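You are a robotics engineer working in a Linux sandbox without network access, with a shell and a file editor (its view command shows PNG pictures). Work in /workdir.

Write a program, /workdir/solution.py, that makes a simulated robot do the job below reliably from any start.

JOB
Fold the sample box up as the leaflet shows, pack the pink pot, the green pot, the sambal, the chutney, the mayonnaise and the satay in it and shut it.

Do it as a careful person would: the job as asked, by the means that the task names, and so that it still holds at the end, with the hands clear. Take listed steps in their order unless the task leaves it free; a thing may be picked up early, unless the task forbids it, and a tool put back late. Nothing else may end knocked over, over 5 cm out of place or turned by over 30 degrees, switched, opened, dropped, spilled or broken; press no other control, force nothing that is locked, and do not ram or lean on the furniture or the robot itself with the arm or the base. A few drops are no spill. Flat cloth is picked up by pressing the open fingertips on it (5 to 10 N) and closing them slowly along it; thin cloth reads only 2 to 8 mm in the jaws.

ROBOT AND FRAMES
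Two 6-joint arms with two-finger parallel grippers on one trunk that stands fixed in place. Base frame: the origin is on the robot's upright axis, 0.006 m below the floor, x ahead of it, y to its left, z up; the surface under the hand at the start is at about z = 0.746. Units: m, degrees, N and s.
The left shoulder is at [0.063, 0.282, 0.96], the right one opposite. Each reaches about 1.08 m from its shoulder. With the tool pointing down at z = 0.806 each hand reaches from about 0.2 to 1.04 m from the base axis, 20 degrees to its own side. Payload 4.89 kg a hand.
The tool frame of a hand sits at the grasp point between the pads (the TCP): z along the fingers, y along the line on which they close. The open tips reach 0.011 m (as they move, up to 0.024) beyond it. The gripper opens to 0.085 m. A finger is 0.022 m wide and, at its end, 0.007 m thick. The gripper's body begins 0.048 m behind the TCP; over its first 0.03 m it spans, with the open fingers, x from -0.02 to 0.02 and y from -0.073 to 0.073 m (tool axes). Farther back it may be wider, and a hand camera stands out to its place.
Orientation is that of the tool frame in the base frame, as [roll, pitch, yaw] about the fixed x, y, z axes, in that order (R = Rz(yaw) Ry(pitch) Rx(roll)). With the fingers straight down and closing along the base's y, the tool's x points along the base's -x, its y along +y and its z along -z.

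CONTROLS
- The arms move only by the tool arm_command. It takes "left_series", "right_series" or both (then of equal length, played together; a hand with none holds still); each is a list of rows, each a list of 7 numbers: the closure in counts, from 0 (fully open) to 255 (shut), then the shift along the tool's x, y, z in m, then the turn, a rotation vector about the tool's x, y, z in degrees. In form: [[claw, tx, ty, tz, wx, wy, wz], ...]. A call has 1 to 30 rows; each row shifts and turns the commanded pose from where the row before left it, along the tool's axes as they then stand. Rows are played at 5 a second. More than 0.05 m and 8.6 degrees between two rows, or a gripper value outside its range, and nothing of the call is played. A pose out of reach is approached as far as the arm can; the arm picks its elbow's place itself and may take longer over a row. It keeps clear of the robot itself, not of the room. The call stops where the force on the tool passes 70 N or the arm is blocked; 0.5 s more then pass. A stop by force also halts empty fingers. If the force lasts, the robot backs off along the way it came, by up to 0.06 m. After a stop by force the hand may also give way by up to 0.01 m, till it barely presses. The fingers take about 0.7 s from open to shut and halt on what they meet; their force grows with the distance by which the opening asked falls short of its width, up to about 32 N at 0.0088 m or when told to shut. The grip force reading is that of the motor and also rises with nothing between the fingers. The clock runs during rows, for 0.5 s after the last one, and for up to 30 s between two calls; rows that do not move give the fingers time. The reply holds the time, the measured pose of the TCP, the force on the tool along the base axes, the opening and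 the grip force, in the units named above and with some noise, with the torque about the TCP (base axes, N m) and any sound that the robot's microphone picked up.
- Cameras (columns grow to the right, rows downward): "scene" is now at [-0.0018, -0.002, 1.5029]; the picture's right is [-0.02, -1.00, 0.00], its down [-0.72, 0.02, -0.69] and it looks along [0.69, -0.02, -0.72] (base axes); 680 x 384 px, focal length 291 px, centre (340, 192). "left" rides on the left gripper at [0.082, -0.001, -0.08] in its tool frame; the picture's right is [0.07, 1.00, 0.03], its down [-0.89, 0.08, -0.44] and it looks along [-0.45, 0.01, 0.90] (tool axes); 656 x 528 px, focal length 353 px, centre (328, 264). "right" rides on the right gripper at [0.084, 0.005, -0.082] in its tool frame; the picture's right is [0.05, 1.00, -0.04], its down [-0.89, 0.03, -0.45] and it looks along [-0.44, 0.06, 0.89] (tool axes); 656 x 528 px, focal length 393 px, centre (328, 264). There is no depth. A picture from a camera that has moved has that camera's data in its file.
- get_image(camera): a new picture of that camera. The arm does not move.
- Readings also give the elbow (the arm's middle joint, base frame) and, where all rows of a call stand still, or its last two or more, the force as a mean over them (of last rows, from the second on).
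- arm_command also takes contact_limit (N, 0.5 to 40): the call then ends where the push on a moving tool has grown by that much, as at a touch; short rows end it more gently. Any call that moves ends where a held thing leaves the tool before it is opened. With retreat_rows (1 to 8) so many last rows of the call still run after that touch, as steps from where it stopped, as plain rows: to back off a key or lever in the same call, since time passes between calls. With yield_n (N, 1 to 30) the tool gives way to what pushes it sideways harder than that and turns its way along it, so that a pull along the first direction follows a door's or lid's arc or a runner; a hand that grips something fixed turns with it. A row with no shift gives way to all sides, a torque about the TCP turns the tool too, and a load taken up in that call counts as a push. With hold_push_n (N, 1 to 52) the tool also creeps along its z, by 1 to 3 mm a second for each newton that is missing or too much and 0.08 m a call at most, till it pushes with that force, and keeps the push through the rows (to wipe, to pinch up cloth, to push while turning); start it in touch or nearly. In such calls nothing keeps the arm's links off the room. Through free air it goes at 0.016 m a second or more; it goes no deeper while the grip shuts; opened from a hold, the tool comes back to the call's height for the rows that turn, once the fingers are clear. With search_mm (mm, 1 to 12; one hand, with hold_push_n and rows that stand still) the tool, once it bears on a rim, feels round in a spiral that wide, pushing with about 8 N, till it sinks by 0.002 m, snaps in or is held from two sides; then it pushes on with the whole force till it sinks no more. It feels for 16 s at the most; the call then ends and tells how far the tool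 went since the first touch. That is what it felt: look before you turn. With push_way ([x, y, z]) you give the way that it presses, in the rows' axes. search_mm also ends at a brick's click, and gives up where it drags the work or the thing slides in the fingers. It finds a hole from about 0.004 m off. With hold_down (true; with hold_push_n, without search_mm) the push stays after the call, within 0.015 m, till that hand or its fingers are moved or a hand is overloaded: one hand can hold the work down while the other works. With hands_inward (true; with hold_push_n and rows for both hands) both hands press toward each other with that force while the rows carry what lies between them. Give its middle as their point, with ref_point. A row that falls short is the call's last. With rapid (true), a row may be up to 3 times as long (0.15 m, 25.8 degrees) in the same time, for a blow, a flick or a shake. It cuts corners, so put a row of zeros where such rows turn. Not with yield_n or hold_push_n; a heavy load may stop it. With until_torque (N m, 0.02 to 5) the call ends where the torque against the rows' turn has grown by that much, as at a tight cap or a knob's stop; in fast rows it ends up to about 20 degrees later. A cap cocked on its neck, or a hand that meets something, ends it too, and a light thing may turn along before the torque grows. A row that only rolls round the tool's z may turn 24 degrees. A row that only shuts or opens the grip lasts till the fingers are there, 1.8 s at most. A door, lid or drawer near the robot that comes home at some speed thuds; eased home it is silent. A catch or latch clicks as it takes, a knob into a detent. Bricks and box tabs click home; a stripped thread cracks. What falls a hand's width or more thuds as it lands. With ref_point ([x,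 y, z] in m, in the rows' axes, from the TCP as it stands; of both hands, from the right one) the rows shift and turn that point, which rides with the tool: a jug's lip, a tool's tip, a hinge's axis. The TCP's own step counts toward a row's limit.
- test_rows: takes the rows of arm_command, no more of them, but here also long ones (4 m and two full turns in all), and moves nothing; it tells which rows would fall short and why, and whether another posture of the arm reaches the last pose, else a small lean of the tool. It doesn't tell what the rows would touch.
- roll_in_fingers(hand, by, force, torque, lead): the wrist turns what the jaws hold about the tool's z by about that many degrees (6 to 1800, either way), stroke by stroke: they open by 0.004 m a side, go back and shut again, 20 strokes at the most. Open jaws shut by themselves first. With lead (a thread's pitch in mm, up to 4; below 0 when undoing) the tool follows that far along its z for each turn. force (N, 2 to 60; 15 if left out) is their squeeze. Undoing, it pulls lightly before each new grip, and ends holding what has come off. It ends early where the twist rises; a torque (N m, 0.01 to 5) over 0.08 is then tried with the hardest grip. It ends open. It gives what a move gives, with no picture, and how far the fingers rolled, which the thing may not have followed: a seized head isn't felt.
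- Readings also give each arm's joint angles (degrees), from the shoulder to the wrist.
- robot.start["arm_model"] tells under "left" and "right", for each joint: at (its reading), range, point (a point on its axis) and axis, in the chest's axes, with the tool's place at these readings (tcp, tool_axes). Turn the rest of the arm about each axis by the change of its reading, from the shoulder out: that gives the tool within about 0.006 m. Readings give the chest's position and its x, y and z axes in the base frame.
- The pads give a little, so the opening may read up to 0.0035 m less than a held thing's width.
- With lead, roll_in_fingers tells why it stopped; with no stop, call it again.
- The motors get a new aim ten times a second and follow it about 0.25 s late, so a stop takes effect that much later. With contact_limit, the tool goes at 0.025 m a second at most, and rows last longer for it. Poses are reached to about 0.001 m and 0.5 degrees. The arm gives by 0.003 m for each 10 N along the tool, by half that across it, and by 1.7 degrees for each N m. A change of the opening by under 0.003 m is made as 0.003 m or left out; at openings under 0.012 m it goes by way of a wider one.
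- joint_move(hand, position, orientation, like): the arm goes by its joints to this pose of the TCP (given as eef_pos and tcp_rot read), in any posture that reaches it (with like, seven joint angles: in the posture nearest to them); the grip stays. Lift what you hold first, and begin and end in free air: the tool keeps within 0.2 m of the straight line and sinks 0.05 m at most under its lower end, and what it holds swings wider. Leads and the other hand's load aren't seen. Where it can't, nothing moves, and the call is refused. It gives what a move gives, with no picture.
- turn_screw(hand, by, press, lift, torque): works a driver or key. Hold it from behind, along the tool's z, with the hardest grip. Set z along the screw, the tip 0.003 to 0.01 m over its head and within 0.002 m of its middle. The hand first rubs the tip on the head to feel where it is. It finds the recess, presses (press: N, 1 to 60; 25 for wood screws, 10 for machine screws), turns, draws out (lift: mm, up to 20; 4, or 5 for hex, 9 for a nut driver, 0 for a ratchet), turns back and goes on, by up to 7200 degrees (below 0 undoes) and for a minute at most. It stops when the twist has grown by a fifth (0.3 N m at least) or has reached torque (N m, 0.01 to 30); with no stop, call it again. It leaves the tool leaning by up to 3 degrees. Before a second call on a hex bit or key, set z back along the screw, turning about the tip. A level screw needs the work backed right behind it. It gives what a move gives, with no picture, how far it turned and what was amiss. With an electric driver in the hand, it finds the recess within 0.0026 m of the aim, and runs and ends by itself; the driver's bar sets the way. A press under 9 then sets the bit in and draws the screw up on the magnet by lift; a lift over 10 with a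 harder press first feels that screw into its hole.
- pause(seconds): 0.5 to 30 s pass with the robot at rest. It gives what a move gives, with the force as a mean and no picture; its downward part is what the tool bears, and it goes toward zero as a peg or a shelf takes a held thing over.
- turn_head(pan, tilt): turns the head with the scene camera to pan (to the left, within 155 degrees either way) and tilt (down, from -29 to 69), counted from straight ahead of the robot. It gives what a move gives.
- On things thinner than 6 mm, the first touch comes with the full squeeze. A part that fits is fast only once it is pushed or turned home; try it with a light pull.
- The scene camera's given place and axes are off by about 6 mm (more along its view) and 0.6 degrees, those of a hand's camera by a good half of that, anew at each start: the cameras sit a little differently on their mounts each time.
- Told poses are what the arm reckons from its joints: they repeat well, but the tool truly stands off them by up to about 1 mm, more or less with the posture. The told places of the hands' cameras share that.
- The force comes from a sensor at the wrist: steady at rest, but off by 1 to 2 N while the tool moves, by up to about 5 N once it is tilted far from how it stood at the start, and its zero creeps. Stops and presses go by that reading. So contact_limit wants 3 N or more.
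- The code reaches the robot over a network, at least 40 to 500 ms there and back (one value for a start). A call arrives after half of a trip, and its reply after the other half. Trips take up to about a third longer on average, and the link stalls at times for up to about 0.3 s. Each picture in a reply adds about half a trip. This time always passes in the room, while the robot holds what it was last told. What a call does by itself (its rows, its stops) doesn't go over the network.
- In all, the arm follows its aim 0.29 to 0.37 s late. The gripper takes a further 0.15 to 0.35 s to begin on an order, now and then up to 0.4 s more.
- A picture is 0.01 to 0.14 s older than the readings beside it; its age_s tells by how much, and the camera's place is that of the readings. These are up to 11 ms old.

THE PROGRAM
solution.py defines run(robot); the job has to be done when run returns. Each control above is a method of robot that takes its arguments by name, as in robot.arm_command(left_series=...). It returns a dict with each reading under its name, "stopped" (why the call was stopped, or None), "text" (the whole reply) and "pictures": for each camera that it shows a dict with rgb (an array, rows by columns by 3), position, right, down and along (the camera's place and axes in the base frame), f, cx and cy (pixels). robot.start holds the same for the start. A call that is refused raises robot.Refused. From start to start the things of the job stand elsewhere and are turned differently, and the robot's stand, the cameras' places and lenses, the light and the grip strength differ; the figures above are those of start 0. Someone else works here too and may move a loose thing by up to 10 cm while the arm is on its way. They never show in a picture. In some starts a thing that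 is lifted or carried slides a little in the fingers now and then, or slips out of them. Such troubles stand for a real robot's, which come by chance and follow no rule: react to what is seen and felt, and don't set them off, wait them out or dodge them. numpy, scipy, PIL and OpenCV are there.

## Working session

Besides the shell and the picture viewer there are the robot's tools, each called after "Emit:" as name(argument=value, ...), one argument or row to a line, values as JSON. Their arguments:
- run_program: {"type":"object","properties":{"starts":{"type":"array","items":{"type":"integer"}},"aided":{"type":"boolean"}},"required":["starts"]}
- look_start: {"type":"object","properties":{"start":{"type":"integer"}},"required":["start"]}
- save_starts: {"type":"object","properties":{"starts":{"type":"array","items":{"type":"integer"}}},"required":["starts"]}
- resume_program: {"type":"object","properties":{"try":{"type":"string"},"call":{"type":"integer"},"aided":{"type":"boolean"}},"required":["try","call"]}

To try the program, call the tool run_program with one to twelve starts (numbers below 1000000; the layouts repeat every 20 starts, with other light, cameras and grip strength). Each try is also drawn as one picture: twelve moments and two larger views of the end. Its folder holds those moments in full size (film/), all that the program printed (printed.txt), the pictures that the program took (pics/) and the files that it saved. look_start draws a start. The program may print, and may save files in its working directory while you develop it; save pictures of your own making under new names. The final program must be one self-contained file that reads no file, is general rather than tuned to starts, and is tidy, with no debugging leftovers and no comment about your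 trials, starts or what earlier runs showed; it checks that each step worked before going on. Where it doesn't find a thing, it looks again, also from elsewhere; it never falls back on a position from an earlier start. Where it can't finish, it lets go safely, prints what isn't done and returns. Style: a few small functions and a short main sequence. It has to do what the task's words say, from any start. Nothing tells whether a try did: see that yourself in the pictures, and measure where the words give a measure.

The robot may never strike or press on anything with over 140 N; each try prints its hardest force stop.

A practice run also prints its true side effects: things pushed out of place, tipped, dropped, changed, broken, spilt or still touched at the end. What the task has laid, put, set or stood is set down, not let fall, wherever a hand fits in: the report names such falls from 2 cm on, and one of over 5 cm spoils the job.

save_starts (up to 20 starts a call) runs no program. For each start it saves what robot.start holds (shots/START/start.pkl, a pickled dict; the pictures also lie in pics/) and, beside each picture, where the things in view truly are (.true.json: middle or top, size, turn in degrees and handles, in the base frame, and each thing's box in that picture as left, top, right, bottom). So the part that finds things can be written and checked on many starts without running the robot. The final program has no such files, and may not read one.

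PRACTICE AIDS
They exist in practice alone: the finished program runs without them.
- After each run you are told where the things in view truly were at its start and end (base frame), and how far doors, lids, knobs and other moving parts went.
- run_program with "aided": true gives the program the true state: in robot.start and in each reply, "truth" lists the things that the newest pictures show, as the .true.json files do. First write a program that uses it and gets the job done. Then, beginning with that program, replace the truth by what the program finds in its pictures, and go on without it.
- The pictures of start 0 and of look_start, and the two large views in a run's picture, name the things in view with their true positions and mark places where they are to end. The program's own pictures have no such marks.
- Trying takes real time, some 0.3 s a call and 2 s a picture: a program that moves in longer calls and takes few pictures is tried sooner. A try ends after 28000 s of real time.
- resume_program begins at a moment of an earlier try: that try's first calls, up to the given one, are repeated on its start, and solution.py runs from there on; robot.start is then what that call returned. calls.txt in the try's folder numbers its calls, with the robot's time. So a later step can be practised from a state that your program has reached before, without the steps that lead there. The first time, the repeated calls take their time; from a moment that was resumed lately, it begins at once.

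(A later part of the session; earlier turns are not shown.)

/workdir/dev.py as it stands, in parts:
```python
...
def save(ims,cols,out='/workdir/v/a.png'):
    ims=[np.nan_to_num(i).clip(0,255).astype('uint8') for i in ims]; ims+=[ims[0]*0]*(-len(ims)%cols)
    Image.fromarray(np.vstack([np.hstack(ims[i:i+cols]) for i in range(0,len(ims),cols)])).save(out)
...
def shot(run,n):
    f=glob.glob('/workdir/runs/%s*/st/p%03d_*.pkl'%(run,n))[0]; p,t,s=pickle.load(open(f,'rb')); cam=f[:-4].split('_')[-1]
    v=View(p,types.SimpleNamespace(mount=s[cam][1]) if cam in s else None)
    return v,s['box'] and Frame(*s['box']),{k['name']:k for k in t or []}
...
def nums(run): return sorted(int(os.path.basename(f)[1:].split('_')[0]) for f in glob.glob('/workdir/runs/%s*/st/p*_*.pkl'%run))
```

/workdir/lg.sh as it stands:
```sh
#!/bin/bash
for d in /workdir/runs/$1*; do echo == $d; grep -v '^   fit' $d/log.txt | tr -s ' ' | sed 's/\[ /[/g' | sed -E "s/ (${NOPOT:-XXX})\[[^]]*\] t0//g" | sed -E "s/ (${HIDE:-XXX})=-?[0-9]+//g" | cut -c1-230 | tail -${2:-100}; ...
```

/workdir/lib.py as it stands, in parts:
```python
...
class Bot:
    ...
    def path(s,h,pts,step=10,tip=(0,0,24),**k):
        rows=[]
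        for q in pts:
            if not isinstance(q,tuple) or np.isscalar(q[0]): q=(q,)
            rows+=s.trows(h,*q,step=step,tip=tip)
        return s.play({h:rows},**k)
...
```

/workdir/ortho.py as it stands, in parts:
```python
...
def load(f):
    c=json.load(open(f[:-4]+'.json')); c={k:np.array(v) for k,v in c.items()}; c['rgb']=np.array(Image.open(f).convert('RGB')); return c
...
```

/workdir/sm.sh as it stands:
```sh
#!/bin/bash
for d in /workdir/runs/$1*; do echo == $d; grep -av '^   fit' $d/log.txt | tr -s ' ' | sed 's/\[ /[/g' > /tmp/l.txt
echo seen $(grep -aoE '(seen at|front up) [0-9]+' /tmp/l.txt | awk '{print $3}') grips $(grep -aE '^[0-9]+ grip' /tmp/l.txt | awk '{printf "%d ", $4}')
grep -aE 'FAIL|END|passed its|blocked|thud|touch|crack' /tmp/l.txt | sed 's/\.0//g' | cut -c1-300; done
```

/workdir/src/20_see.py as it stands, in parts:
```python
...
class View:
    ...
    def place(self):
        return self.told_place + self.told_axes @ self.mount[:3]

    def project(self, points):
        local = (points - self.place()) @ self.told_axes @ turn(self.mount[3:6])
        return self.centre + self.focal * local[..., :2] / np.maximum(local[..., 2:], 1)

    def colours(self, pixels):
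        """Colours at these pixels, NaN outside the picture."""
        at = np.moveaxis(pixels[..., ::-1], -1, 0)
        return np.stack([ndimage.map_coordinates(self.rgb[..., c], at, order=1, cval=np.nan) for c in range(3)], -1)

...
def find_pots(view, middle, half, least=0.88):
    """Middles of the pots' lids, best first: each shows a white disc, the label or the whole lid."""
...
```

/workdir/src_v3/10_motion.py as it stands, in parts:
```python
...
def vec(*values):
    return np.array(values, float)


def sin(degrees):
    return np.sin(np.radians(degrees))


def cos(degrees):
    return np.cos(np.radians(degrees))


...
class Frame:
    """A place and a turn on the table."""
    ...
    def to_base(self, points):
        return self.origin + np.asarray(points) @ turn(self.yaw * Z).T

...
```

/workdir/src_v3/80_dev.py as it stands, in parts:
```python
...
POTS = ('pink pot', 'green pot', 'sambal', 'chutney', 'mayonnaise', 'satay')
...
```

Emit:
run_program(
  starts=[114,116,117,118,119,113,105,101],
  aided=true,
)

```text
start 114: the program ran to its end; ended at 1194 s after 493 calls; force stops 0; side effects: none; picture: runs/064_start114/film.png
truly, at the start (base frame, m): sample box middle [0.672, 0.161, 0.75], turned 1.0 degrees; pink pot middle [0.822, -0.095, 0.763], turned -72.0 degrees; sample box inside top [0.672, 0.162, 0.751], turned 1.0 degrees; green pot middle [0.902, -0.114, 0.763], turned 157.0 degrees; sambal middle [0.643, -0.106, 0.763], turned 38.0 degrees; chutney middle [0.565, -0.148, 0.763], turned -83.0 degrees; mayonnaise middle [0.915, 0.03, 0.763], turned 127.0 degrees; satay middle [0.731, -0.077, 0.763], turned -164.0 degrees; sample box back wall middle [0.67, 0.264, 0.75], turned to -0.0 degrees (shut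 90.0, open 0.0); sample box lid middle [0.669, 0.362, 0.75], turned to 0.0 degrees (shut 90.0, open 0.0); sample box right back ear middle [0.793, 0.265, 0.75], turned to 0.0 degrees (shut 90.0, open 0.0); sample box right lid wing middle [0.782, 0.366, 0.75], turned to 0.0 degrees (shut 90.0, open 0.0); sample box left lid wing middle [0.555, 0.363, 0.75], turned to 0.0 degrees (shut 90.0, open 0.0); sample box left back ear middle [0.547, 0.261, 0.75], turned to 0.0 degrees (shut 90.0, open 0.0); sample box lid flap middle [0.667, 0.455, 0.75], turned to 0.0 degrees (shut 90.0, open 0.0); sample box right side middle [0.795, 0.163, 0.75], turned to 0.0 degrees (shut 90.0, open 0.0)
truly, at the end (base frame, m): sample box inside top [0.576, 0.114, 0.751], turned 4.0 degrees; sample box left back ear middle [0.493, 0.184, 0.771], turned to 89.4 degrees (shut 90.0, open 0.0); sample box back wall middle [0.569, 0.194, 0.771], turned to 88.1 degrees (shut 90.0, open 0.0); sample box left lid wing middle [0.48, 0.109, 0.773], turned to 93.4 degrees (shut 90.0, open 0.0); sample box lid middle [0.575, 0.119, 0.789], turned to 94.3 degrees (shut 90.0, open 0.0); sample box left side middle [0.474, 0.104, 0.771], turned to 89.5 degrees (shut 90.0, open 0.0)
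truly, parts that move: sample box back wall turns from 90 (shut) to 0 (open) degrees: -0 at the start, -0.1 to 90.7 on the way, 88.1 at the end; sample box lid turns from 90 (shut) to 0 (open) degrees: 0 at the start, 0 to 94.3 on the way, 94.3 at the end; sample box right back ear turns from 90 (shut) to 0 (open) degrees: 0 at the start, -7.3 to 155.2 on the way, 89.4 at the end; sample box right lid wing turns from 90 (shut) to 0 (open) degrees: 0 at the start, 0 to 154.7 on the way, 91.8 at the end; sample box left lid wing turns from 90 (shut) to 0 (open) degrees: 0 at the start, 0 to 157.2 on the way, 93.4 at the end; sample box left back ear turns from 90 (shut) to 0 (open) degrees: 0 at the start, -12.5 to 152.4 on the way, 89.4 at the end; sample box lid flap turns from 90 (shut) to 0 (open) degrees: 0 at the start, 0 to 106.8 on the way, 85.4 at the end; sample box right side turns from 90 (shut) to 0 (open) degrees: 0 at the start, 0 to 137.9 on the way, 89.4 at the end

start 116: the program ran to its end; ended at 1116 s after 478 calls; force stops 0; side effects: none; picture: runs/064_start116/film.png
truly, at the start (base frame, m): sample box middle [0.559, 0.165, 0.735], turned 43.0 degrees; pink pot middle [0.73, -0.15, 0.749], turned 20.0 degrees; sample box inside top [0.558, 0.166, 0.737], turned 43.0 degrees; green pot middle [0.823, -0.156, 0.749], turned -35.0 degrees; sambal middle [0.625, -0.177, 0.749], turned -103.0 degrees; chutney middle [0.82, -0.066, 0.749], turned 38.0 degrees; mayonnaise middle [0.552, -0.141, 0.749], turned 166.0 degrees; satay middle [0.807, 0.022, 0.749], turned -151.0 degrees; sample box back wall middle [0.489, 0.241, 0.735], turned to -0.0 degrees (shut 90.0, open 0.0); sample box left side middle [0.469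, 0.081, 0.735], turned to 0.0 degrees (shut 90.0, open 0.0); sample box left back ear middle [0.399, 0.157, 0.735], turned to 0.0 degrees (shut 90.0, open 0.0); sample box right side middle [0.65, 0.249, 0.735], turned to 0.0 degrees (shut 90.0, open 0.0); sample box right back ear middle [0.58, 0.324, 0.735], turned to 0.0 degrees (shut 90.0, open 0.0); sample box front wall middle [0.63, 0.089, 0.735], turned to -0.0 degrees (shut 90.0, open 0.0); sample box lid middle [0.422, 0.313, 0.735], turned to 0.0 degrees (shut 90.0, open 0.0); sample box wall top middle [0.647, 0.071, 0.735], turned to -0.0 degrees (shut 90.0, open 0.0)
truly, at the end (base frame, m): sample box inside top [0.576, 0.115, 0.737], turned 4.0 degrees; sample box back wall middle [0.57, 0.195, 0.757], turned to 87.9 degrees (shut 90.0, open 0.0); sample box left lid wing middle [0.48, 0.11, 0.758], turned to 92.9 degrees (shut 90.0, open 0.0); sample box lid middle [0.575, 0.119, 0.775], turned to 94.6 degrees (shut 90.0, open 0.0); sample box left side middle [0.474, 0.106, 0.757], turned to 89.5 degrees (shut 90.0, open 0.0)
truly, parts that move: sample box back wall turns from 90 (shut) to 0 (open) degrees: -0 at the start, -0.2 to 91.5 on the way, 87.9 at the end; sample box left side turns from 90 (shut) to 0 (open) degrees: 0 at the start, 0 to 140.9 on the way, 89.5 at the end; sample box left back ear turns from 90 (shut) to 0 (open) degrees: 0 at the start, -13.7 to 153.2 on the way, 89.4 at the end; sample box right side turns from 90 (shut) to 0 (open) degrees: 0 at the start, 0 to 138.6 on the way, 89.3 at the end; sample box right back ear turns from 90 (shut) to 0 (open) degrees: 0 at the start, -8.9 to 154.7 on the way, 89.4 at the end; sample box front wall turns from 90 (shut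) to 0 (open) degrees: -0 at the start, -0 to 92.2 on the way, 89.3 at the end; sample box lid turns from 90 (shut) to 0 (open) degrees: 0 at the start, -0.1 to 94.6 on the way, 94.6 at the end; sample box wall top turns from 90 (shut) to 0 (open) degrees: -0 at the start, -0 to 98 on the way, 92.5 at the end

start 117: the program ran to its end; ended at 1156 s after 503 calls; force stops 0; side effects: none; picture: runs/064_start117/film.png
truly, at the start (base frame, m): sample box middle [0.75, 0.087, 0.75], turned -12.0 degrees; pink pot middle [0.527, -0.193, 0.763], turned -92.0 degrees; sample box inside top [0.751, 0.088, 0.752], turned -12.0 degrees; green pot middle [0.772, -0.178, 0.763], turned -79.0 degrees; sambal middle [0.561, -0.126, 0.763], turned -125.0 degrees; chutney middle [0.648, -0.186, 0.763], turned -116.0 degrees; mayonnaise middle [0.655, -0.306, 0.763], turned 20.0 degrees; satay middle [0.791, -0.269, 0.763], turned 56.0 degrees; top rail middle [0.725, -0.361, 0.755], turned -2.0 degrees; top rail middle [0.723, -0.412, 0.755], turned -3.0 degrees; sample box left side middle [0.63, 0.111, 0.75], turned to 0.0 degrees (shut 90.0, open 0.0); sample box left back ear middle [0.65, 0.212, 0.75], turned to 0.0 degrees (shut 90.0, open 0.0); sample box left front ear middle [0.609, 0.008, 0.75], turned to -0.0 degrees (shut 90.0, open 0.0); peg cap middle [0.857, -0.477, 0.757], turned 59.0 degrees; rack frame middle [0.695, -0.595, 0.777], turned -92.0 degrees; sample box left lid wing middle [0.68, 0.309, 0.75], turned to 0.0 degrees (shut 90.0, open 0.0)
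truly, at the end (base frame, m): sample box inside top [0.576, 0.114, 0.752], turned 4.0 degrees; sample box back wall middle [0.57, 0.194, 0.772], turned to 88.2 degrees (shut 90.0, open 0.0); top rail middle [0.723, -0.412, 0.755], turned -3.0 degrees; sample box left lid wing middle [0.48, 0.11, 0.773], turned to 93.8 degrees (shut 90.0, open 0.0); sample box left side middle [0.474, 0.105, 0.772], turned to 89.5 degrees (shut 90.0, open 0.0); top rail middle [0.725, -0.361, 0.755], turned -2.0 degrees; sample box lid middle [0.575, 0.118, 0.79], turned to 94.3 degrees (shut 90.0, open 0.0); rack frame middle [0.695, -0.595, 0.777], turned -92.0 degrees
truly, parts that move: sample box left side turns from 90 (shut) to 0 (open) degrees: 0 at the start, 0 to 139.7 on the way, 89.5 at the end; sample box left back ear turns from 90 (shut) to 0 (open) degrees: 0 at the start, -11.3 to 151 on the way, 89.4 at the end; sample box left front ear turns from 90 (shut) to 0 (open) degrees: -0 at the start, -11.3 to 137.3 on the way, 89.5 at the end; sample box left lid wing turns from 90 (shut) to 0 (open) degrees: 0 at the start, 0 to 157.9 on the way, 93.8 at the end; sample box inner wall turns from 90 (shut) to 0 (open) degrees: 0 at the start, -1.1 to 108.9 on the way, 86.7 at the end; sample box wall top turns from 90 (shut) to 0 (open) degrees: -0 at the start, -0 to 98.2 on the way, 92.3 at the end; sample box back wall turns from 90 (shut) to 0 (open) degrees: -0 at the start, -0.1 to 90.9 on the way, 88.2 at the end; sample box right side turns from 90 (shut) to 0 (open) degrees: 0 at the start, 0 to 135.8 on the way, 89.2 at the end
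crease the front wall: the front wall lies flat again

start 118: the program ran to its end; ended at 1267 s after 499 calls; force stops 0; side effects: none; picture: runs/064_start118/film.png
truly, at the start (base frame, m): sample box middle [0.695, 0.055, 0.738], turned 86.0 degrees; pink pot middle [0.533, -0.148, 0.751], turned -63.0 degrees; sample box inside top [0.693, 0.055, 0.74], turned 86.0 degrees; green pot middle [0.562, -0.207, 0.751], turned 51.0 degrees; sambal middle [0.696, -0.182, 0.751], turned -153.0 degrees; chutney middle [0.834, -0.214, 0.751], turned -62.0 degrees; mayonnaise middle [0.907, -0.298, 0.751], turned -150.0 degrees; satay middle [0.654, -0.24, 0.751], turned 61.0 degrees; sample box right side middle [0.703, 0.178, 0.738], turned to 0.0 degrees (shut 90.0, open 0.0); sample box back wall middle [0.592, 0.062, 0.738], turned to -0.0 degrees (shut 90.0, open 0.0); sample box right back ear middle [0.601, 0.185, 0.738], turned to 0.0 degrees (shut 90.0, open 0.0); rack frame middle [0.619, -0.569, 0.765], turned -93.0 degrees; sample box front wall middle [0.798, 0.048, 0.738], turned to -0.0 degrees (shut 90.0, open 0.0); sample box right front ear middle [0.808, 0.17, 0.738], turned to -0.0 degrees (shut 90.0, open 0.0); top rail middle [0.698, -0.378, 0.743], turned -8.0 degrees; sample box wall top middle [0.823, 0.046, 0.738], turned to -0.0 degrees (shut 90.0, open 0.0)
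truly, at the end (base frame, m): sample box inside top [0.577, 0.112, 0.74], turned 4.0 degrees; rack frame middle [0.619, -0.569, 0.765], turned -93.0 degrees; sample box back wall middle [0.571, 0.193, 0.76], turned to 87.3 degrees (shut 90.0, open 0.0); top rail middle [0.698, -0.378, 0.743], turned -8.0 degrees; top rail middle [0.7, -0.303, 0.743], turned 0.0 degrees; sample box left lid wing middle [0.481, 0.108, 0.762], turned to 93.0 degrees (shut 90.0, open 0.0); sample box lid middle [0.577, 0.117, 0.778], turned to 95.2 degrees (shut 90.0, open 0.0); sample box left side middle [0.476, 0.103, 0.76], turned to 89.6 degrees (shut 90.0, open 0.0)
truly, parts that move: sample box right side turns from 90 (shut) to 0 (open) degrees: 0 at the start, 0 to 140.2 on the way, 89.6 at the end; sample box back wall turns from 90 (shut) to 0 (open) degrees: -0 at the start, -0.1 to 90.7 on the way, 87.3 at the end; sample box right back ear turns from 90 (shut) to 0 (open) degrees: 0 at the start, -12.1 to 155.8 on the way, 89.9 at the end; sample box front wall turns from 90 (shut) to 0 (open) degrees: -0 at the start, -0 to 90.6 on the way, 89.3 at the end; sample box right front ear turns from 90 (shut) to 0 (open) degrees: -0 at the start, -12.2 to 136.9 on the way, 89.5 at the end; sample box wall top turns from 90 (shut) to 0 (open) degrees: -0 at the start, -0 to 98 on the way, 93.1 at the end; sample box lid turns from 90 (shut) to 0 (open) degrees: 0 at the start, 0 to 95.2 on the way, 95.2 at the end; sample box right lid wing turns from 90 (shut) to 0 (open) degrees: 0 at the start, 0 to 154.9 on the way, 92 at the end

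start 119: the program ran to its end; ended at 1270 s after 496 calls; force stops 0; side effects: none; picture: runs/064_start119/film.png
truly, at the start (base frame, m): sample box middle [0.731, 0.032, 0.746], turned 10.0 degrees; pink pot middle [0.772, -0.301, 0.759], turned 90.0 degrees; sample box inside top [0.731, 0.034, 0.748], turned 10.0 degrees; green pot middle [0.883, -0.359, 0.759], turned -145.0 degrees; sambal middle [0.539, -0.173, 0.759], turned 170.0 degrees; chutney middle [0.618, -0.22, 0.759], turned 78.0 degrees; mayonnaise middle [0.894, -0.229, 0.759], turned -24.0 degrees; satay middle [0.698, -0.239, 0.759], turned -7.0 degrees; top rail middle [0.7, -0.365, 0.751], turned -6.0 degrees; top rail middle [0.695, -0.415, 0.751], turned -6.0 degrees; sample box left back ear middle [0.591, 0.11, 0.746], turned to 0.0 degrees (shut 90.0, open 0.0); sample box left lid wing middle [0.582, 0.212, 0.746], turned to 0.0 degrees (shut 90.0, open 0.0); sample box left side middle [0.61, 0.01, 0.746], turned to 0.0 degrees (shut 90.0, open 0.0); sample box back wall middle [0.712, 0.133, 0.746], turned to -0.0 degrees (shut 90.0, open 0.0); sample box lid middle [0.694, 0.23, 0.746], turned to 0.0 degrees (shut 90.0, open 0.0); sample box left front ear middle [0.629, -0.094, 0.746], turned to -0.0 degrees (shut 90.0, open 0.0)
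truly, at the end (base frame, m): sample box inside top [0.575, 0.11, 0.748], turned 4.0 degrees; sample box back wall middle [0.569, 0.191, 0.768], turned to 87.2 degrees (shut 90.0, open 0.0); top rail middle [0.695, -0.415, 0.751], turned -6.0 degrees; rack frame middle [0.641, -0.599, 0.773], turned -98.0 degrees; top rail middle [0.7, -0.365, 0.751], turned -6.0 degrees; sample box left lid wing middle [0.479, 0.106, 0.77], turned to 92.8 degrees (shut 90.0, open 0.0); sample box lid middle [0.575, 0.115, 0.786], turned to 95.2 degrees (shut 90.0, open 0.0); sample box left side middle [0.474, 0.1, 0.768], turned to 89.7 degrees (shut 90.0, open 0.0)
truly, parts that move: sample box left back ear turns from 90 (shut) to 0 (open) degrees: 0 at the start, -13.3 to 154.1 on the way, 89.3 at the end; sample box left lid wing turns from 90 (shut) to 0 (open) degrees: 0 at the start, 0 to 156.6 on the way, 92.8 at the end; sample box left side turns from 90 (shut) to 0 (open) degrees: 0 at the start, 0 to 140.7 on the way, 89.7 at the end; sample box back wall turns from 90 (shut) to 0 (open) degrees: -0 at the start, -0.1 to 91.4 on the way, 87.2 at the end; sample box lid turns from 90 (shut) to 0 (open) degrees: 0 at the start, -0.2 to 95.3 on the way, 95.2 at the end; sample box left front ear turns from 90 (shut) to 0 (open) degrees: -0 at the start, -13.4 to 138.4 on the way, 89.5 at the end; sample box inner wall turns from 90 (shut) to 0 (open) degrees: 0 at the start, -1.2 to 99.9 on the way, 85.3 at the end; sample box wall top turns from 90 (shut) to 0 (open) degrees: -0 at the start, -0 to 97.9 on the way, 93.8 at the end

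start 113: the program ran to its end; ended at 1236 s after 506 calls; force stops 0; side effects: none; picture: runs/064_start113/film.png
truly, at the start (base frame, m): sample box middle [0.638, 0.249, 0.745], turned 94.0 degrees; pink pot middle [0.762, -0.037, 0.759], turned 158.0 degrees; sample box inside top [0.637, 0.249, 0.747], turned 94.0 degrees; green pot middle [0.691, 0.063, 0.759], turned -131.0 degrees; sambal middle [0.632, -0.017, 0.759], turned -57.0 degrees; chutney middle [0.558, -0.014, 0.759], turned -93.0 degrees; mayonnaise middle [0.903, -0.082, 0.759], turned 78.0 degrees; satay middle [0.883, -0.16, 0.759], turned -134.0 degrees; sample box back wall middle [0.535, 0.243, 0.745], turned to -0.0 degrees (shut 90.0, open 0.0); sample box right side middle [0.631, 0.372, 0.745], turned to 0.0 degrees (shut 90.0, open 0.0); sample box front wall middle [0.741, 0.256, 0.745], turned to -0.0 degrees (shut 90.0, open 0.0); sample box right back ear middle [0.528, 0.366, 0.745], turned to 0.0 degrees (shut 90.0, open 0.0); sample box wall top middle [0.766, 0.258, 0.745], turned to -0.0 degrees (shut 90.0, open 0.0); sample box left side middle [0.646, 0.126, 0.745], turned to 0.0 degrees (shut 90.0, open 0.0); sample box right front ear middle [0.736, 0.379, 0.745], turned to -0.0 degrees (shut 90.0, open 0.0); sample box inner wall middle [0.791, 0.259, 0.745], turned to 0.0 degrees (shut 90.0, open 0.0)
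truly, at the end (base frame, m): sample box inside top [0.577, 0.217, 0.747], turned 5.0 degrees; sample box back wall middle [0.57, 0.297, 0.767], turned to 87.2 degrees (shut 90.0, open 0.0); rack frame middle [0.605, -0.442, 0.772], turned -105.0 degrees; sample box left lid wing middle [0.48, 0.211, 0.769], turned to 89.7 degrees (shut 90.0, open 0.0); sample box left side middle [0.476, 0.206, 0.767], turned to 89.6 degrees (shut 90.0, open 0.0); sample box lid middle [0.577, 0.222, 0.785], turned to 95.2 degrees (shut 90.0, open 0.0); top rail middle [0.635, -0.244, 0.75], turned -11.0 degrees; sample box wall top middle [0.585, 0.137, 0.788], turned to 93.0 degrees (shut 90.0, open 0.0); sample box right side middle [0.679, 0.224, 0.767], turned to 89.6 degrees (shut 90.0, open 0.0); sample box lid flap middle [0.584, 0.145, 0.765], turned to 84.3 degrees (shut 90.0, open 0.0); sample box inner wall middle [0.584, 0.141, 0.767], turned to 86.0 degrees (shut 90.0, open 0.0); sample box front wall middle [0.585, 0.133, 0.767], turned to 89.3 degrees (shut 90.0, open 0.0)
truly, parts that move: sample box back wall turns from 90 (shut) to 0 (open) degrees: -0 at the start, -0.3 to 91.1 on the way, 87.2 at the end; sample box right side turns from 90 (shut) to 0 (open) degrees: 0 at the start, 0 to 138.6 on the way, 89.6 at the end; sample box front wall turns from 90 (shut) to 0 (open) degrees: -0 at the start, -0 to 103.5 on the way, 89.3 at the end; sample box right back ear turns from 90 (shut) to 0 (open) degrees: 0 at the start, -8.8 to 153.5 on the way, 89.3 at the end; sample box wall top turns from 90 (shut) to 0 (open) degrees: -0 at the start, -0 to 98.4 on the way, 93 at the end; sample box left side turns from 90 (shut) to 0 (open) degrees: 0 at the start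, 0 to 140.9 on the way, 89.6 at the end; sample box right front ear turns from 90 (shut) to 0 (open) degrees: -0 at the start, -8.8 to 146.9 on the way, 89.5 at the end; sample box inner wall turns from 90 (shut) to 0 (open) degrees: 0 at the start, -1.4 to 110.9 on the way, 86 at the end
crease the front wall: the front wall lies flat again

start 105: the program ran to its end; ended at 1168 s after 493 calls; force stops 0; side effects: none; picture: runs/064_start105/film.png
truly, at the start (base frame, m): sample box middle [0.565, 0.196, 0.745], turned 73.0 degrees; pink pot middle [0.684, -0.029, 0.758], turned -136.0 degrees; sample box inside top [0.563, 0.197, 0.746], turned 73.0 degrees; green pot middle [0.703, -0.128, 0.758], turned -59.0 degrees; sambal middle [0.578, -0.103, 0.758], turned -49.0 degrees; chutney middle [0.445, -0.111, 0.758], turned 6.0 degrees; mayonnaise middle [0.521, -0.045, 0.758], turned 61.0 degrees; satay middle [0.44, -0.199, 0.758], turned -51.0 degrees; top rail middle [0.679, -0.248, 0.749], turned -4.0 degrees; top rail middle [0.638, -0.302, 0.749], turned 0.0 degrees; peg cap middle [0.775, -0.353, 0.751], turned 104.0 degrees; peg cap middle [0.769, -0.455, 0.751], turned 91.0 degrees; rack frame middle [0.62, -0.486, 0.771], turned -89.0 degrees; sample box right front ear middle [0.701, 0.283, 0.745], turned to -0.0 degrees (shut 90.0, open 0.0); sample box right side middle [0.601, 0.314, 0.745], turned to 0.0 degrees (shut 90.0, open 0.0); leaflet middle [0.874, 0.166, 0.876], turned -95.0 degrees
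truly, at the end (base frame, m): sample box inside top [0.575, 0.121, 0.746], turned 4.0 degrees; rack frame middle [0.62, -0.486, 0.771], turned -89.0 degrees; sample box back wall middle [0.57, 0.201, 0.766], turned to 88.5 degrees (shut 90.0, open 0.0); top rail middle [0.638, -0.302, 0.749], turned 0.0 degrees; sample box left lid wing middle [0.479, 0.117, 0.768], turned to 92.2 degrees (shut 90.0, open 0.0); sample box left side middle [0.474, 0.112, 0.766], turned to 89.5 degrees (shut 90.0, open 0.0); sample box lid middle [0.575, 0.125, 0.784], turned to 94.0 degrees (shut 90.0, open 0.0); top rail middle [0.679, -0.248, 0.749], turned -4.0 degrees
truly, parts that move: sample box right front ear turns from 90 (shut) to 0 (open) degrees: -0 at the start, -11.3 to 139.6 on the way, 89.5 at the end; sample box right side turns from 90 (shut) to 0 (open) degrees: 0 at the start, 0 to 139.7 on the way, 89.1 at the end; sample box right lid wing turns from 90 (shut) to 0 (open) degrees: 0 at the start, 0 to 153.7 on the way, 91.2 at the end; sample box right back ear turns from 90 (shut) to 0 (open) degrees: 0 at the start, -11.2 to 154.3 on the way, 89.4 at the end; sample box lid turns from 90 (shut) to 0 (open) degrees: 0 at the start, 0 to 94 on the way, 94 at the end; sample box back wall turns from 90 (shut) to 0 (open) degrees: -0 at the start, -0.2 to 91.3 on the way, 88.5 at the end; sample box lid flap turns from 90 (shut) to 0 (open) degrees: 0 at the start, 0 to 107.9 on the way, 85.8 at the end; sample box front wall turns from 90 (shut) to 0 (open) degrees: -0 at the start, -0 to 90.7 on the way, 89.3 at the end

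start 101: the program ran to its end; ended at 1392 s after 488 calls; force stops 0; side effects: none; picture: runs/064_start101/film.png
truly, at the start (base frame, m): sample box middle [0.548, 0.304, 0.749], turned 32.0 degrees; pink pot middle [0.768, -0.059, 0.763], turned -50.0 degrees; sample box inside top [0.547, 0.306, 0.75], turned 32.0 degrees; green pot middle [0.606, 0.078, 0.763], turned -143.0 degrees; sambal middle [0.614, -0.043, 0.763], turned -32.0 degrees; chutney middle [0.896, -0.051, 0.763], turned 132.0 degrees; mayonnaise middle [0.696, 0.078, 0.763], turned -81.0 degrees; satay middle [0.46, 0.068, 0.763], turned -149.0 degrees; sample box back wall middle [0.494, 0.392, 0.749], turned to -0.0 degrees (shut 90.0, open 0.0); sample box right side middle [0.653, 0.369, 0.749], turned to 0.0 degrees (shut 90.0, open 0.0); sample box right back ear middle [0.599, 0.456, 0.749], turned to 0.0 degrees (shut 90.0, open 0.0); sample box lid middle [0.442, 0.476, 0.749], turned to 0.0 degrees (shut 90.0, open 0.0); sample box left back ear middle [0.389, 0.327, 0.749], turned to 0.0 degrees (shut 90.0, open 0.0); sample box left side middle [0.443, 0.24, 0.749], turned to 0.0 degrees (shut 90.0, open 0.0); sample box front wall middle [0.602, 0.216, 0.749], turned to -0.0 degrees (shut 90.0, open 0.0); sample box right lid wing middle [0.537, 0.538, 0.749], turned to 0.0 degrees (shut 90.0, open 0.0)
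truly, at the end (base frame, m): sample box inside top [0.582, 0.241, 0.75], turned 4.0 degrees; sample box left back ear middle [0.499, 0.311, 0.77], turned to 89.5 degrees (shut 90.0, open 0.0); sample box back wall middle [0.575, 0.321, 0.77], turned to 89.8 degrees (shut 90.0, open 0.0); sample box left lid wing middle [0.486, 0.235, 0.772], turned to 92.4 degrees (shut 90.0, open 0.0); sample box left side middle [0.48, 0.231, 0.77], turned to 89.4 degrees (shut 90.0, open 0.0); sample box lid middle [0.581, 0.244, 0.788], turned to 92.7 degrees (shut 90.0, open 0.0); rack frame middle [0.663, -0.398, 0.775], turned -91.0 degrees; sample box wall top middle [0.588, 0.161, 0.792], turned to 91.3 degrees (shut 90.0, open 0.0); sample box lid flap middle [0.587, 0.168, 0.768], turned to 87.3 degrees (shut 90.0, open 0.0); sample box inner wall middle [0.588, 0.165, 0.77], turned to 87.9 degrees (shut 90.0, open 0.0); sample box right side middle [0.683, 0.247, 0.77], turned to 89.4 degrees (shut 90.0, open 0.0); sample box front wall middle [0.588, 0.157, 0.77], turned to 89.3 degrees (shut 90.0, open 0.0); top rail middle [0.653, -0.208, 0.753], turned -4.0 degrees
truly, parts that move: sample box back wall turns from 90 (shut) to 0 (open) degrees: -0 at the start, -0.1 to 90.6 on the way, 89.8 at the end; sample box right side turns from 90 (shut) to 0 (open) degrees: 0 at the start, 0 to 138.4 on the way, 89.4 at the end; sample box right back ear turns from 90 (shut) to 0 (open) degrees: 0 at the start, -8.4 to 154.2 on the way, 89.5 at the end; sample box lid turns from 90 (shut) to 0 (open) degrees: 0 at the start, -0.1 to 92.7 on the way, 92.7 at the end; sample box left back ear turns from 90 (shut) to 0 (open) degrees: 0 at the start, -12.8 to 153.4 on the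 way, 89.5 at the end; sample box left side turns from 90 (shut) to 0 (open) degrees: 0 at the start, 0 to 140.5 on the way, 89.4 at the end; sample box front wall turns from 90 (shut) to 0 (open) degrees: -0 at the start, -0 to 92.7 on the way, 89.3 at the end; sample box right lid wing turns from 90 (shut) to 0 (open) degrees: 0 at the start, 0 to 154.5 on the way, 91.9 at the end
```

```bash
cd /workdir && ./sm.sh 064
```

```text
== /workdir/runs/064_start101
seen 84 82 90 90 74 70 51 39 61 94 94 9 89 grips 1 1 2 2 1 2
END BW=91 FW=90 IW=88 LBE=89 LFE=90 LLW=92 LS=90 L=92 LF=88 RBE=90 RFE=90 RLW=92 RS=89 WT=91 [60, -36, 19] [-61, 31, 19] [-1, -36, 19] [59, 31, 19] [-0, 32, 19] [-60, -37, 19]
== /workdir/runs/064_start105
seen 83 83 92 90 78 78 52 39 64 94 93 0 89 grips 3 2 1 1 1 2
END BW=89 FW=90 IW=87 LBE=89 LFE=91 LLW=92 LS=89 L=94 LF=86 RBE=88 RFE=91 RLW=91 RS=89 WT=92 [61, 32, 18] [0, 32, 18] [60, -32, 18] [-0, -35, 18] [-60, 32, 18] [-59, -34, 18]
== /workdir/runs/064_start113
seen 82 84 92 92 78 76 14 52 39 62 93 92 12 90 grips 4 3 3 2 3 3
138 FAIL crease_the_front_wall: the front wall lies flat again l[1 52 7] w0 F[1 4 38] r[-10 -147 212] w58.8 F[-1 0 0] e[1 0 0]
END BW=86 FW=90 IW=86 LBE=89 LFE=90 LLW=91 LS=89 L=95 LF=85 RBE=88 RFE=90 RLW=90 RS=89 WT=93 [59, -30, 18] [-61, 36, 18] [-2, -31, 18] [-61, -31, 18] [60, 35, 18] [-2, 36, 18]
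== /workdir/runs/064_start114
seen 84 82 90 90 78 76 53 39 65 95 94 7 90 grips 3 3 4 1 2 2
END BW=89 FW=90 IW=87 LBE=89 LFE=90 LLW=94 LS=90 L=94 LF=86 RBE=89 RFE=90 RLW=92 RS=90 WT=92 [58, -32, 18] [-3, 34, 18] [-2, -32, 18] [-63, -32, 18] [59, 35, 18] [-63, 33, 18]
== /workdir/runs/064_start116
seen 84 83 90 90 78 78 55 39 64 95 93 8 90 grips 3 2 3 2 3 2
END BW=89 FW=89 IW=87 LBE=89 LFE=90 LLW=93 LS=90 L=95 LF=85 RBE=89 RFE=90 RLW=91 RS=90 WT=92 [-59, 33, 19] [60, -34, 19] [1, -33, 19] [0, 32, 19] [-58, -35, 19] [59, 32, 19]
== /workdir/runs/064_start117
seen 84 81 88 92 74 92 13 54 40 65 97 93 0 90 grips 2 5 2 4 3 3
138 FAIL crease_the_front_wall: the front wall lies flat again l[4 53 7] w0 F[0 1 36] r[-8 -146 213] w60 F[0 0 -1] e[-2 0 0]
END BW=89 FW=89 IW=87 LBE=89 LFE=90 LLW=94 LS=88 L=93 LF=86 RBE=91 RFE=90 RLW=92 RS=89 WT=92 [-60, -32, 18] [58, 33, 17] [-2, -31, 17] [61, -32, 17] [-61, 33, 17] [-2, 34, 17]
== /workdir/runs/064_start118
seen 83 84 92 92 80 76 49 39 64 94 94 1 90 grips 1 1 1 2 1 1
END BW=91 FW=90 IW=87 LBE=90 LFE=89 LLW=93 LS=90 L=95 LF=84 RBE=90 RFE=89 RLW=92 RS=90 WT=93 [4, -32, 18] [-56, -30, 17] [62, -31, 17] [2, 33, 17] [65, 36, 17] [-59, 33, 17]
== /workdir/runs/064_start119
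seen 84 80 90 90 78 74 51 40 64 95 93 5 89 grips 4 3 2 2 3 3
END BW=87 FW=90 IW=85 LBE=89 LFE=89 LLW=93 LS=90 L=95 LF=84 RBE=89 RFE=89 RLW=91 RS=90 WT=94 [60, -32, 17] [1, 33, 17] [-57, -36, 17] [1, -32, 17] [62, 34, 17] [-57, 35, 17]
```

```bash
cd /workdir && cp -r src src_v4; export NOPOT='pin|gre|sam|chu|may|sat'; for s in 113 117 ; do ./lg.sh 064_start$s 400 | awk '$1>=129 && $1<=192' | cut -c1-150; done; for d in runs/060* runs/064*; do echo $d $(grep -aE '^13[3-5]  (pushed|lifted)|front up' $d/log.txt | head -3| sed -E 's/w[0-9.]+ //; s/^[0-9]+//' | tr -s ' '); done | cut -c10-230
```

```text
129 ear seen at 76 e[1 -1 0] RFE=78 RS=78
129 == fold_in_a_front_ear e[1 -1 0]
133 pushed r[0 -145 3] w55.9 F[-1 -14 0] e[1 0 0]
134 lifted r[0 -116 55] w54.7 F[0 0 -1] e[1 0 0] IW=-1 WT=6
138 front up 14 r[-10 -147 212] w58.8 F[-1 0 0] e[1 0 0]
138 FAIL crease_the_front_wall: the front wall lies flat again l[1 52 7] w0.0 F[1 4 38] r[-10 -147 212] w58.8 F[-1 0 0] e[1 0 0]
146 hold l[1 50 7] w0.0 F[1 1 38] e[1 0 0]
152 pushed r[0 -143 2] w57.1 F[-1 -15 5] e[0 0 0]
153 lifted r[0 -115 53] w56.4 F[0 -3 -2] e[0 1 0] FW=26 IW=10 WT=23
157 front up 52 r[-9 -147 209] w60.0 F[0 0 -2] e[0 1 0] FW=33 LS=77 RS=76
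157 == crease_the_front_wall e[0 1 0]
160 roof r[0 -53 50] w0.0 F[0 -3 6] e[0 1 0] FW=103 LFE=148 RFE=147 WT=54
164 ratchet l[-99 25 21] w3.1 F[5 -1 5] e[3 4 1] FW=92 LFE=111 LS=90 RFE=136 WT=70
169 ratchet l[101 26 18] w2.9 F[4 1 0] e[1 4 1] LFE=96 RFE=96 RS=92 WT=75
178 hold l[1 50 7] w0.0 F[2 -1 38] e[1 -1 0] IW=8 LFE=90 RFE=90
189 rock 0 r[-1 -81 17] w9.6 F[2 4 -8] e[0 -1 0] FW=90 IW=110 WT=70
190 rock 0 r[-1 -81 16] w9.6 F[-1 3 3] e[0 -1 0]
191 rock 4 r[-1 -81 16] w10.1 F[-4 -2 6] e[1 -1 0]
192 rock 8 r[0 -81 17] w11.3 F[-3 -9 7] e[1 -1 0]
129 ear seen at 92 e[-2 0 0] RFE=80 RS=76
129 == fold_in_a_front_ear e[-2 0 0]
133 pushed r[2 -133 6] w56.0 F[0 -4 5] e[-2 0 0]
134 lifted r[1 -108 56] w56.0 F[0 0 -1] e[-2 0 0]
138 front up 13 r[-8 -146 213] w60.0 F[0 0 -1] e[-2 0 0]
138 FAIL crease_the_front_wall: the front wall lies flat again l[4 53 7] w0.0 F[0 1 36] r[-8 -146 213] w60.0 F[0 0 -1] e[-2 0 0]
146 hold l[3 51 7] w0.0 F[2 -1 38] e[-4 1 0]
152 pushed r[2 -144 3] w55.7 F[1 -15 3] e[-1 2 0]
153 lifted r[1 -114 55] w54.3 F[0 0 -1] e[-1 2 0] WT=16
157 front up 54 r[-8 -146 212] w58.3 F[0 1 -1] e[-1 2 0] FW=18
157 == crease_the_front_wall e[-1 2 0]
160 roof r[1 -52 53] w0.0 F[-1 -4 9] e[-1 2 0] FW=92 IW=12 LFE=106 RFE=110 WT=64
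164 ratchet l[-100 26 17] w2.9 F[-2 1 1] e[1 2 0] FW=91 IW=10 LFE=98 LS=92 RS=84 WT=71
169 ratchet l[103 26 17] w2.9 F[-1 1 1] e[2 1 1] IW=8 LFE=90 LS=88 RFE=90 RS=92 WT=74
178 hold l[2 51 7] w0.0 F[-1 0 39] e[-1 -1 0]
start109 pushed r[ 2 -144 4] F[ -1 -16 5] e[ 0 -1 0] lifted r[ 1 -116 55] F[ 0 -5 3] e[0 0 0] IW=13 WT=50 front up 51 r[ -8 -146 210] F[0 0 0] e[0 0 0]
start110 lifted r[ 1 -117 56] F[ 1 -6 2] e[0 0 0] FW=4 IW=15 WT=50 front up 51 r[ -9 -147 211] F[ 0 -1 -1] e[1 0 0] FW=12
start111 lifted r[ 0 -116 55] F[-2 -4 3] e[ 1 -1 0] FW=2 IW=14 WT=53 front up 51 r[ -9 -146 211] F[ 0 2 -1] e[ 1 -1 0]
start112 pushed r[ 2 -144 3] F[ -1 -15 2] e[0 0 0] lifted r[ 2 -117 56] F[ 0 -6 4] e[0 1 0] FW=3 IW=14 WT=49 front up 54 r[ -8 -147 212] F[0 0 0] e[0 1 0]
start114 lifted r[ 0 -117 57] F[-1 -7 3] e[0 1 0] FW=4 IW=15 WT=48 front up 53 r[ -9 -146 213] F[ 0 -1 0] e[-1 0 0] FW=14
start115 lifted r[ 1 -118 55] F[ 2 -6 4] e[1 0 0] FW=4 IW=14 WT=50 front up 51 r[ -8 -147 212] F[1 0 1] e[1 0 0]
start101 lifted r[ 1 -114 53] F[-1 1 -2] e[1 1 0] WT=16 front up 51 r[ -8 -146 210] F[ 0 1 -2] e[1 1 0]
start105 pushed r[ 2 -143 4] F[ -1 -15 2] e[-1 0 0] lifted r[ 1 -117 55] F[-1 -5 3] e[-1 1 0] FW=2 IW=14 WT=50 front up 52 r[ -8 -146 211] F[-1 1 -1] e[-1 1 0] FW=14
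start113 pushed r[ 0 -145 3] F[ -1 -14 0] e[1 0 0] lifted r[ 0 -116 55] F[ 0 0 -1] e[1 0 0] IW=-1 WT=6 front up 14 r[ -10 -147 212] F[-1 0 0] e[1 0 0]
start114 lifted r[ 0 -116 55] F[-1 -7 2] e[-1 1 0] FW=4 IW=14 WT=51 front up 53 r[ -9 -146 212] F[ 0 -1 0] e[-1 0 0] FW=15
start116 lifted r[ 0 -115 54] F[-1 0 -1] e[0 0 0] WT=18 front up 55 r[ -10 -146 212] F[-1 -1 0] e[0 0 0] FW=18
start117 pushed r[ 2 -133 6] F[ 0 -4 5] e[-2 0 0] lifted r[ 1 -108 56] F[ 0 0 -1] e[-2 0 0] front up 13 r[ -8 -146 213] F[ 0 0 -1] e[-2 0 0]
start118 pushed r[ 0 -142 3] F[ 0 -17 2] e[1 1 0] lifted r[ 0 -114 55] F[ 1 -4 2] e[1 2 0] FW=4 IW=14 WT=53 front up 49 r[ -9 -146 211] F[ 0 1 -1] e[1 1 0]
start119 pushed r[ 1 -142 4] F[ -2 -14 5] e[-1 1 0] lifted r[ 0 -113 54] F[-1 0 -1] e[-1 2 0] WT=17 front up 51 r[ -9 -147 211] F[-1 0 -1] e[-1 1 0] FW=15
```

```bash
cd /workdir && cat > t_col.py <<'E'
from dev import *
import dev,re
def feat(view,pots):
    ang=np.arange(0,360,10); circ=np.c_[cos(ang),sin(ang),0*ang]
    rgb=view.colours(view.project(pots[:,None,None]+vec(13,20.5)[:,None,None]*circ))
    label,ring=np.nanpercentile(rgb[:,0],70,axis=1),np.nanmedian(rgb[:,1],1)
    return np.log((ring+10)/(label+10))
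data={'scene':[], 'right':[], 'left':[]}
for d in sorted(glob.glob('runs/0[4-9]*')):
    for f in sorted(glob.glob(d+'/st/p*_*.pkl')):
        n=int(os.path.basename(f)[1:4]); cam=f[:-4].split('_')[-1]
        if cam!='scene' and n<275: continue
        v,b,t=shot(d[5:],n)
        names=[k for k in t if k in POTS]
        if not b or not names: continue
        if cam=='right' and v.place()[2]-b.origin[2]<250: continue
        pots=find_pots(v,vec(700,-50,b.origin[2]),380)
        T=np.array([1000*vec(*t[k]['centre']) for k in names])
        if not len(pots): continue
        for p,c in zip(pots,feat(v,pots)):
            e=np.hypot(*(T-p)[:,:2].T)
            data[cam].append((names[e.argmin()] if e.min()<25 else 'none',c,d[5:],n))
pickle.dump(data,open('/tmp/col.pkl','wb'))
for cam in data:
    print(cam)
    for k in POTS+('none',):
        c=np.array([x[1] for x in data[cam] if x[0]==k])
        if len(c): c=np.c_[c[:,0],c[:,1]-c[:,0],c[:,2]-c[:,1]]; print('  %-10s'%k,len(c),np.median(c,0),c.min(0),c.max(0))
E
time python3 t_col.py 2>&1 | tail -30
```

```text
scene
  pink pot   194 [-0.22 -0.26  0.12] [-0.45 -0.48  0.05] [-0.02 -0.09  0.23]
  green pot  194 [-0.52  0.1  -0.2 ] [-0.79  0.02 -0.47] [-0.15  0.24 -0.08]
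  sambal     194 [-0.37 -0.33 -0.04] [-0.65 -0.76 -0.19] [-0.07 -0.08  0.05]
  chutney    194 [-0.07 -0.06 -0.24] [-0.23 -0.12 -0.44] [-0.  -0.  -0.1]
  mayonnaise 194 [-0. -0.  0.] [-0.11 -0.03 -0.03] [0.03 0.03 0.03]
  satay      194 [-0.52 -0.14 -0.09] [-0.86 -0.31 -0.33] [-0.13 -0.03 -0.02]
right
  pink pot   102 [-0.07 -0.68  0.39] [-0.23 -1.    0.1 ] [-0.   -0.24  0.68]
  green pot  104 [-0.68  0.32 -0.59] [-0.96  0.14 -0.88] [-0.38  0.52 -0.25]
  sambal     94 [-0.19 -0.87 -0.08] [-0.37 -1.27 -0.47] [-0.04 -0.34  0.24]
  chutney    88 [-0.03 -0.14 -0.73] [-0.13 -0.21 -1.24] [ 0.02  0.01 -0.32]
  mayonnaise 103 [-0.02 -0.    0.01] [-0.07 -0.06 -0.03] [0.01 0.01 0.03]
  satay      92 [-0.53 -0.33 -0.28] [-0.79 -0.43 -0.54] [-0.21 -0.09 -0.08]
left
  pink pot   352 [-0.1  -0.61  0.31] [-0.32 -0.84  0.13] [ 0.02 -0.22  0.59]
  green pot  350 [-0.65  0.26 -0.5 ] [-0.93  0.09 -0.76] [-0.23  0.39 -0.14]
  sambal     360 [-0.25 -0.73 -0.05] [-0.54 -1.04 -0.39] [-0.02 -0.22  0.07]
  chutney    364 [-0.06 -0.12 -0.6 ] [-0.9  -0.21 -1.18] [ 0.   -0.01 -0.26]
  mayonnaise 353 [-0.01 -0.    0.  ] [-0.14 -0.03 -0.04] [0.01 0.06 0.03]
  satay      357 [-0.52 -0.26 -0.2 ] [-1.   -0.47 -0.41] [-0.2  -0.11 -0.07]
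  none       24 [-0.28 -0.2  -0.27] [-0.39 -0.28 -0.68] [-0.05  0.57 -0.22]
real	5m1.478s
user	4m56.625s
sys	0m4.573s
```

```bash
cd /workdir && python3 - <<'E'
from dev import *
ims=[]
for r in ['064_start101','064_start105','064_start113','064_start114','064_start116','064_start117','064_start118','064_start119','060_start110','060_start111','060_start112','060_start115']:
    s=pickle.load(open(sorted(glob.glob('runs/%s/st/4??.pkl'%r))[0],'rb')); lf=Frame(*s['frames']['leaflet'])
    n=nums(r)[-1]; v=shot(r,n)[0]
    sc=[shot(r,k)[0] for k in nums(r)[:1]][0]
    yy,zz=np.meshgrid(np.arange(230,-230,-1.),np.arange(290,-10,-1.))
    P=lf.to_base(np.stack([zz*.495,yy,zz*.869],-1))
    a=v.colours(v.project(P)); c=sc.colours(sc.project(P)); m=~np.isfinite(a).all(-1)|(np.nan_to_num(a).mean(-1)<0)
    ims.append(c)
save(ims,3)
E
```

```text
(no output)
```

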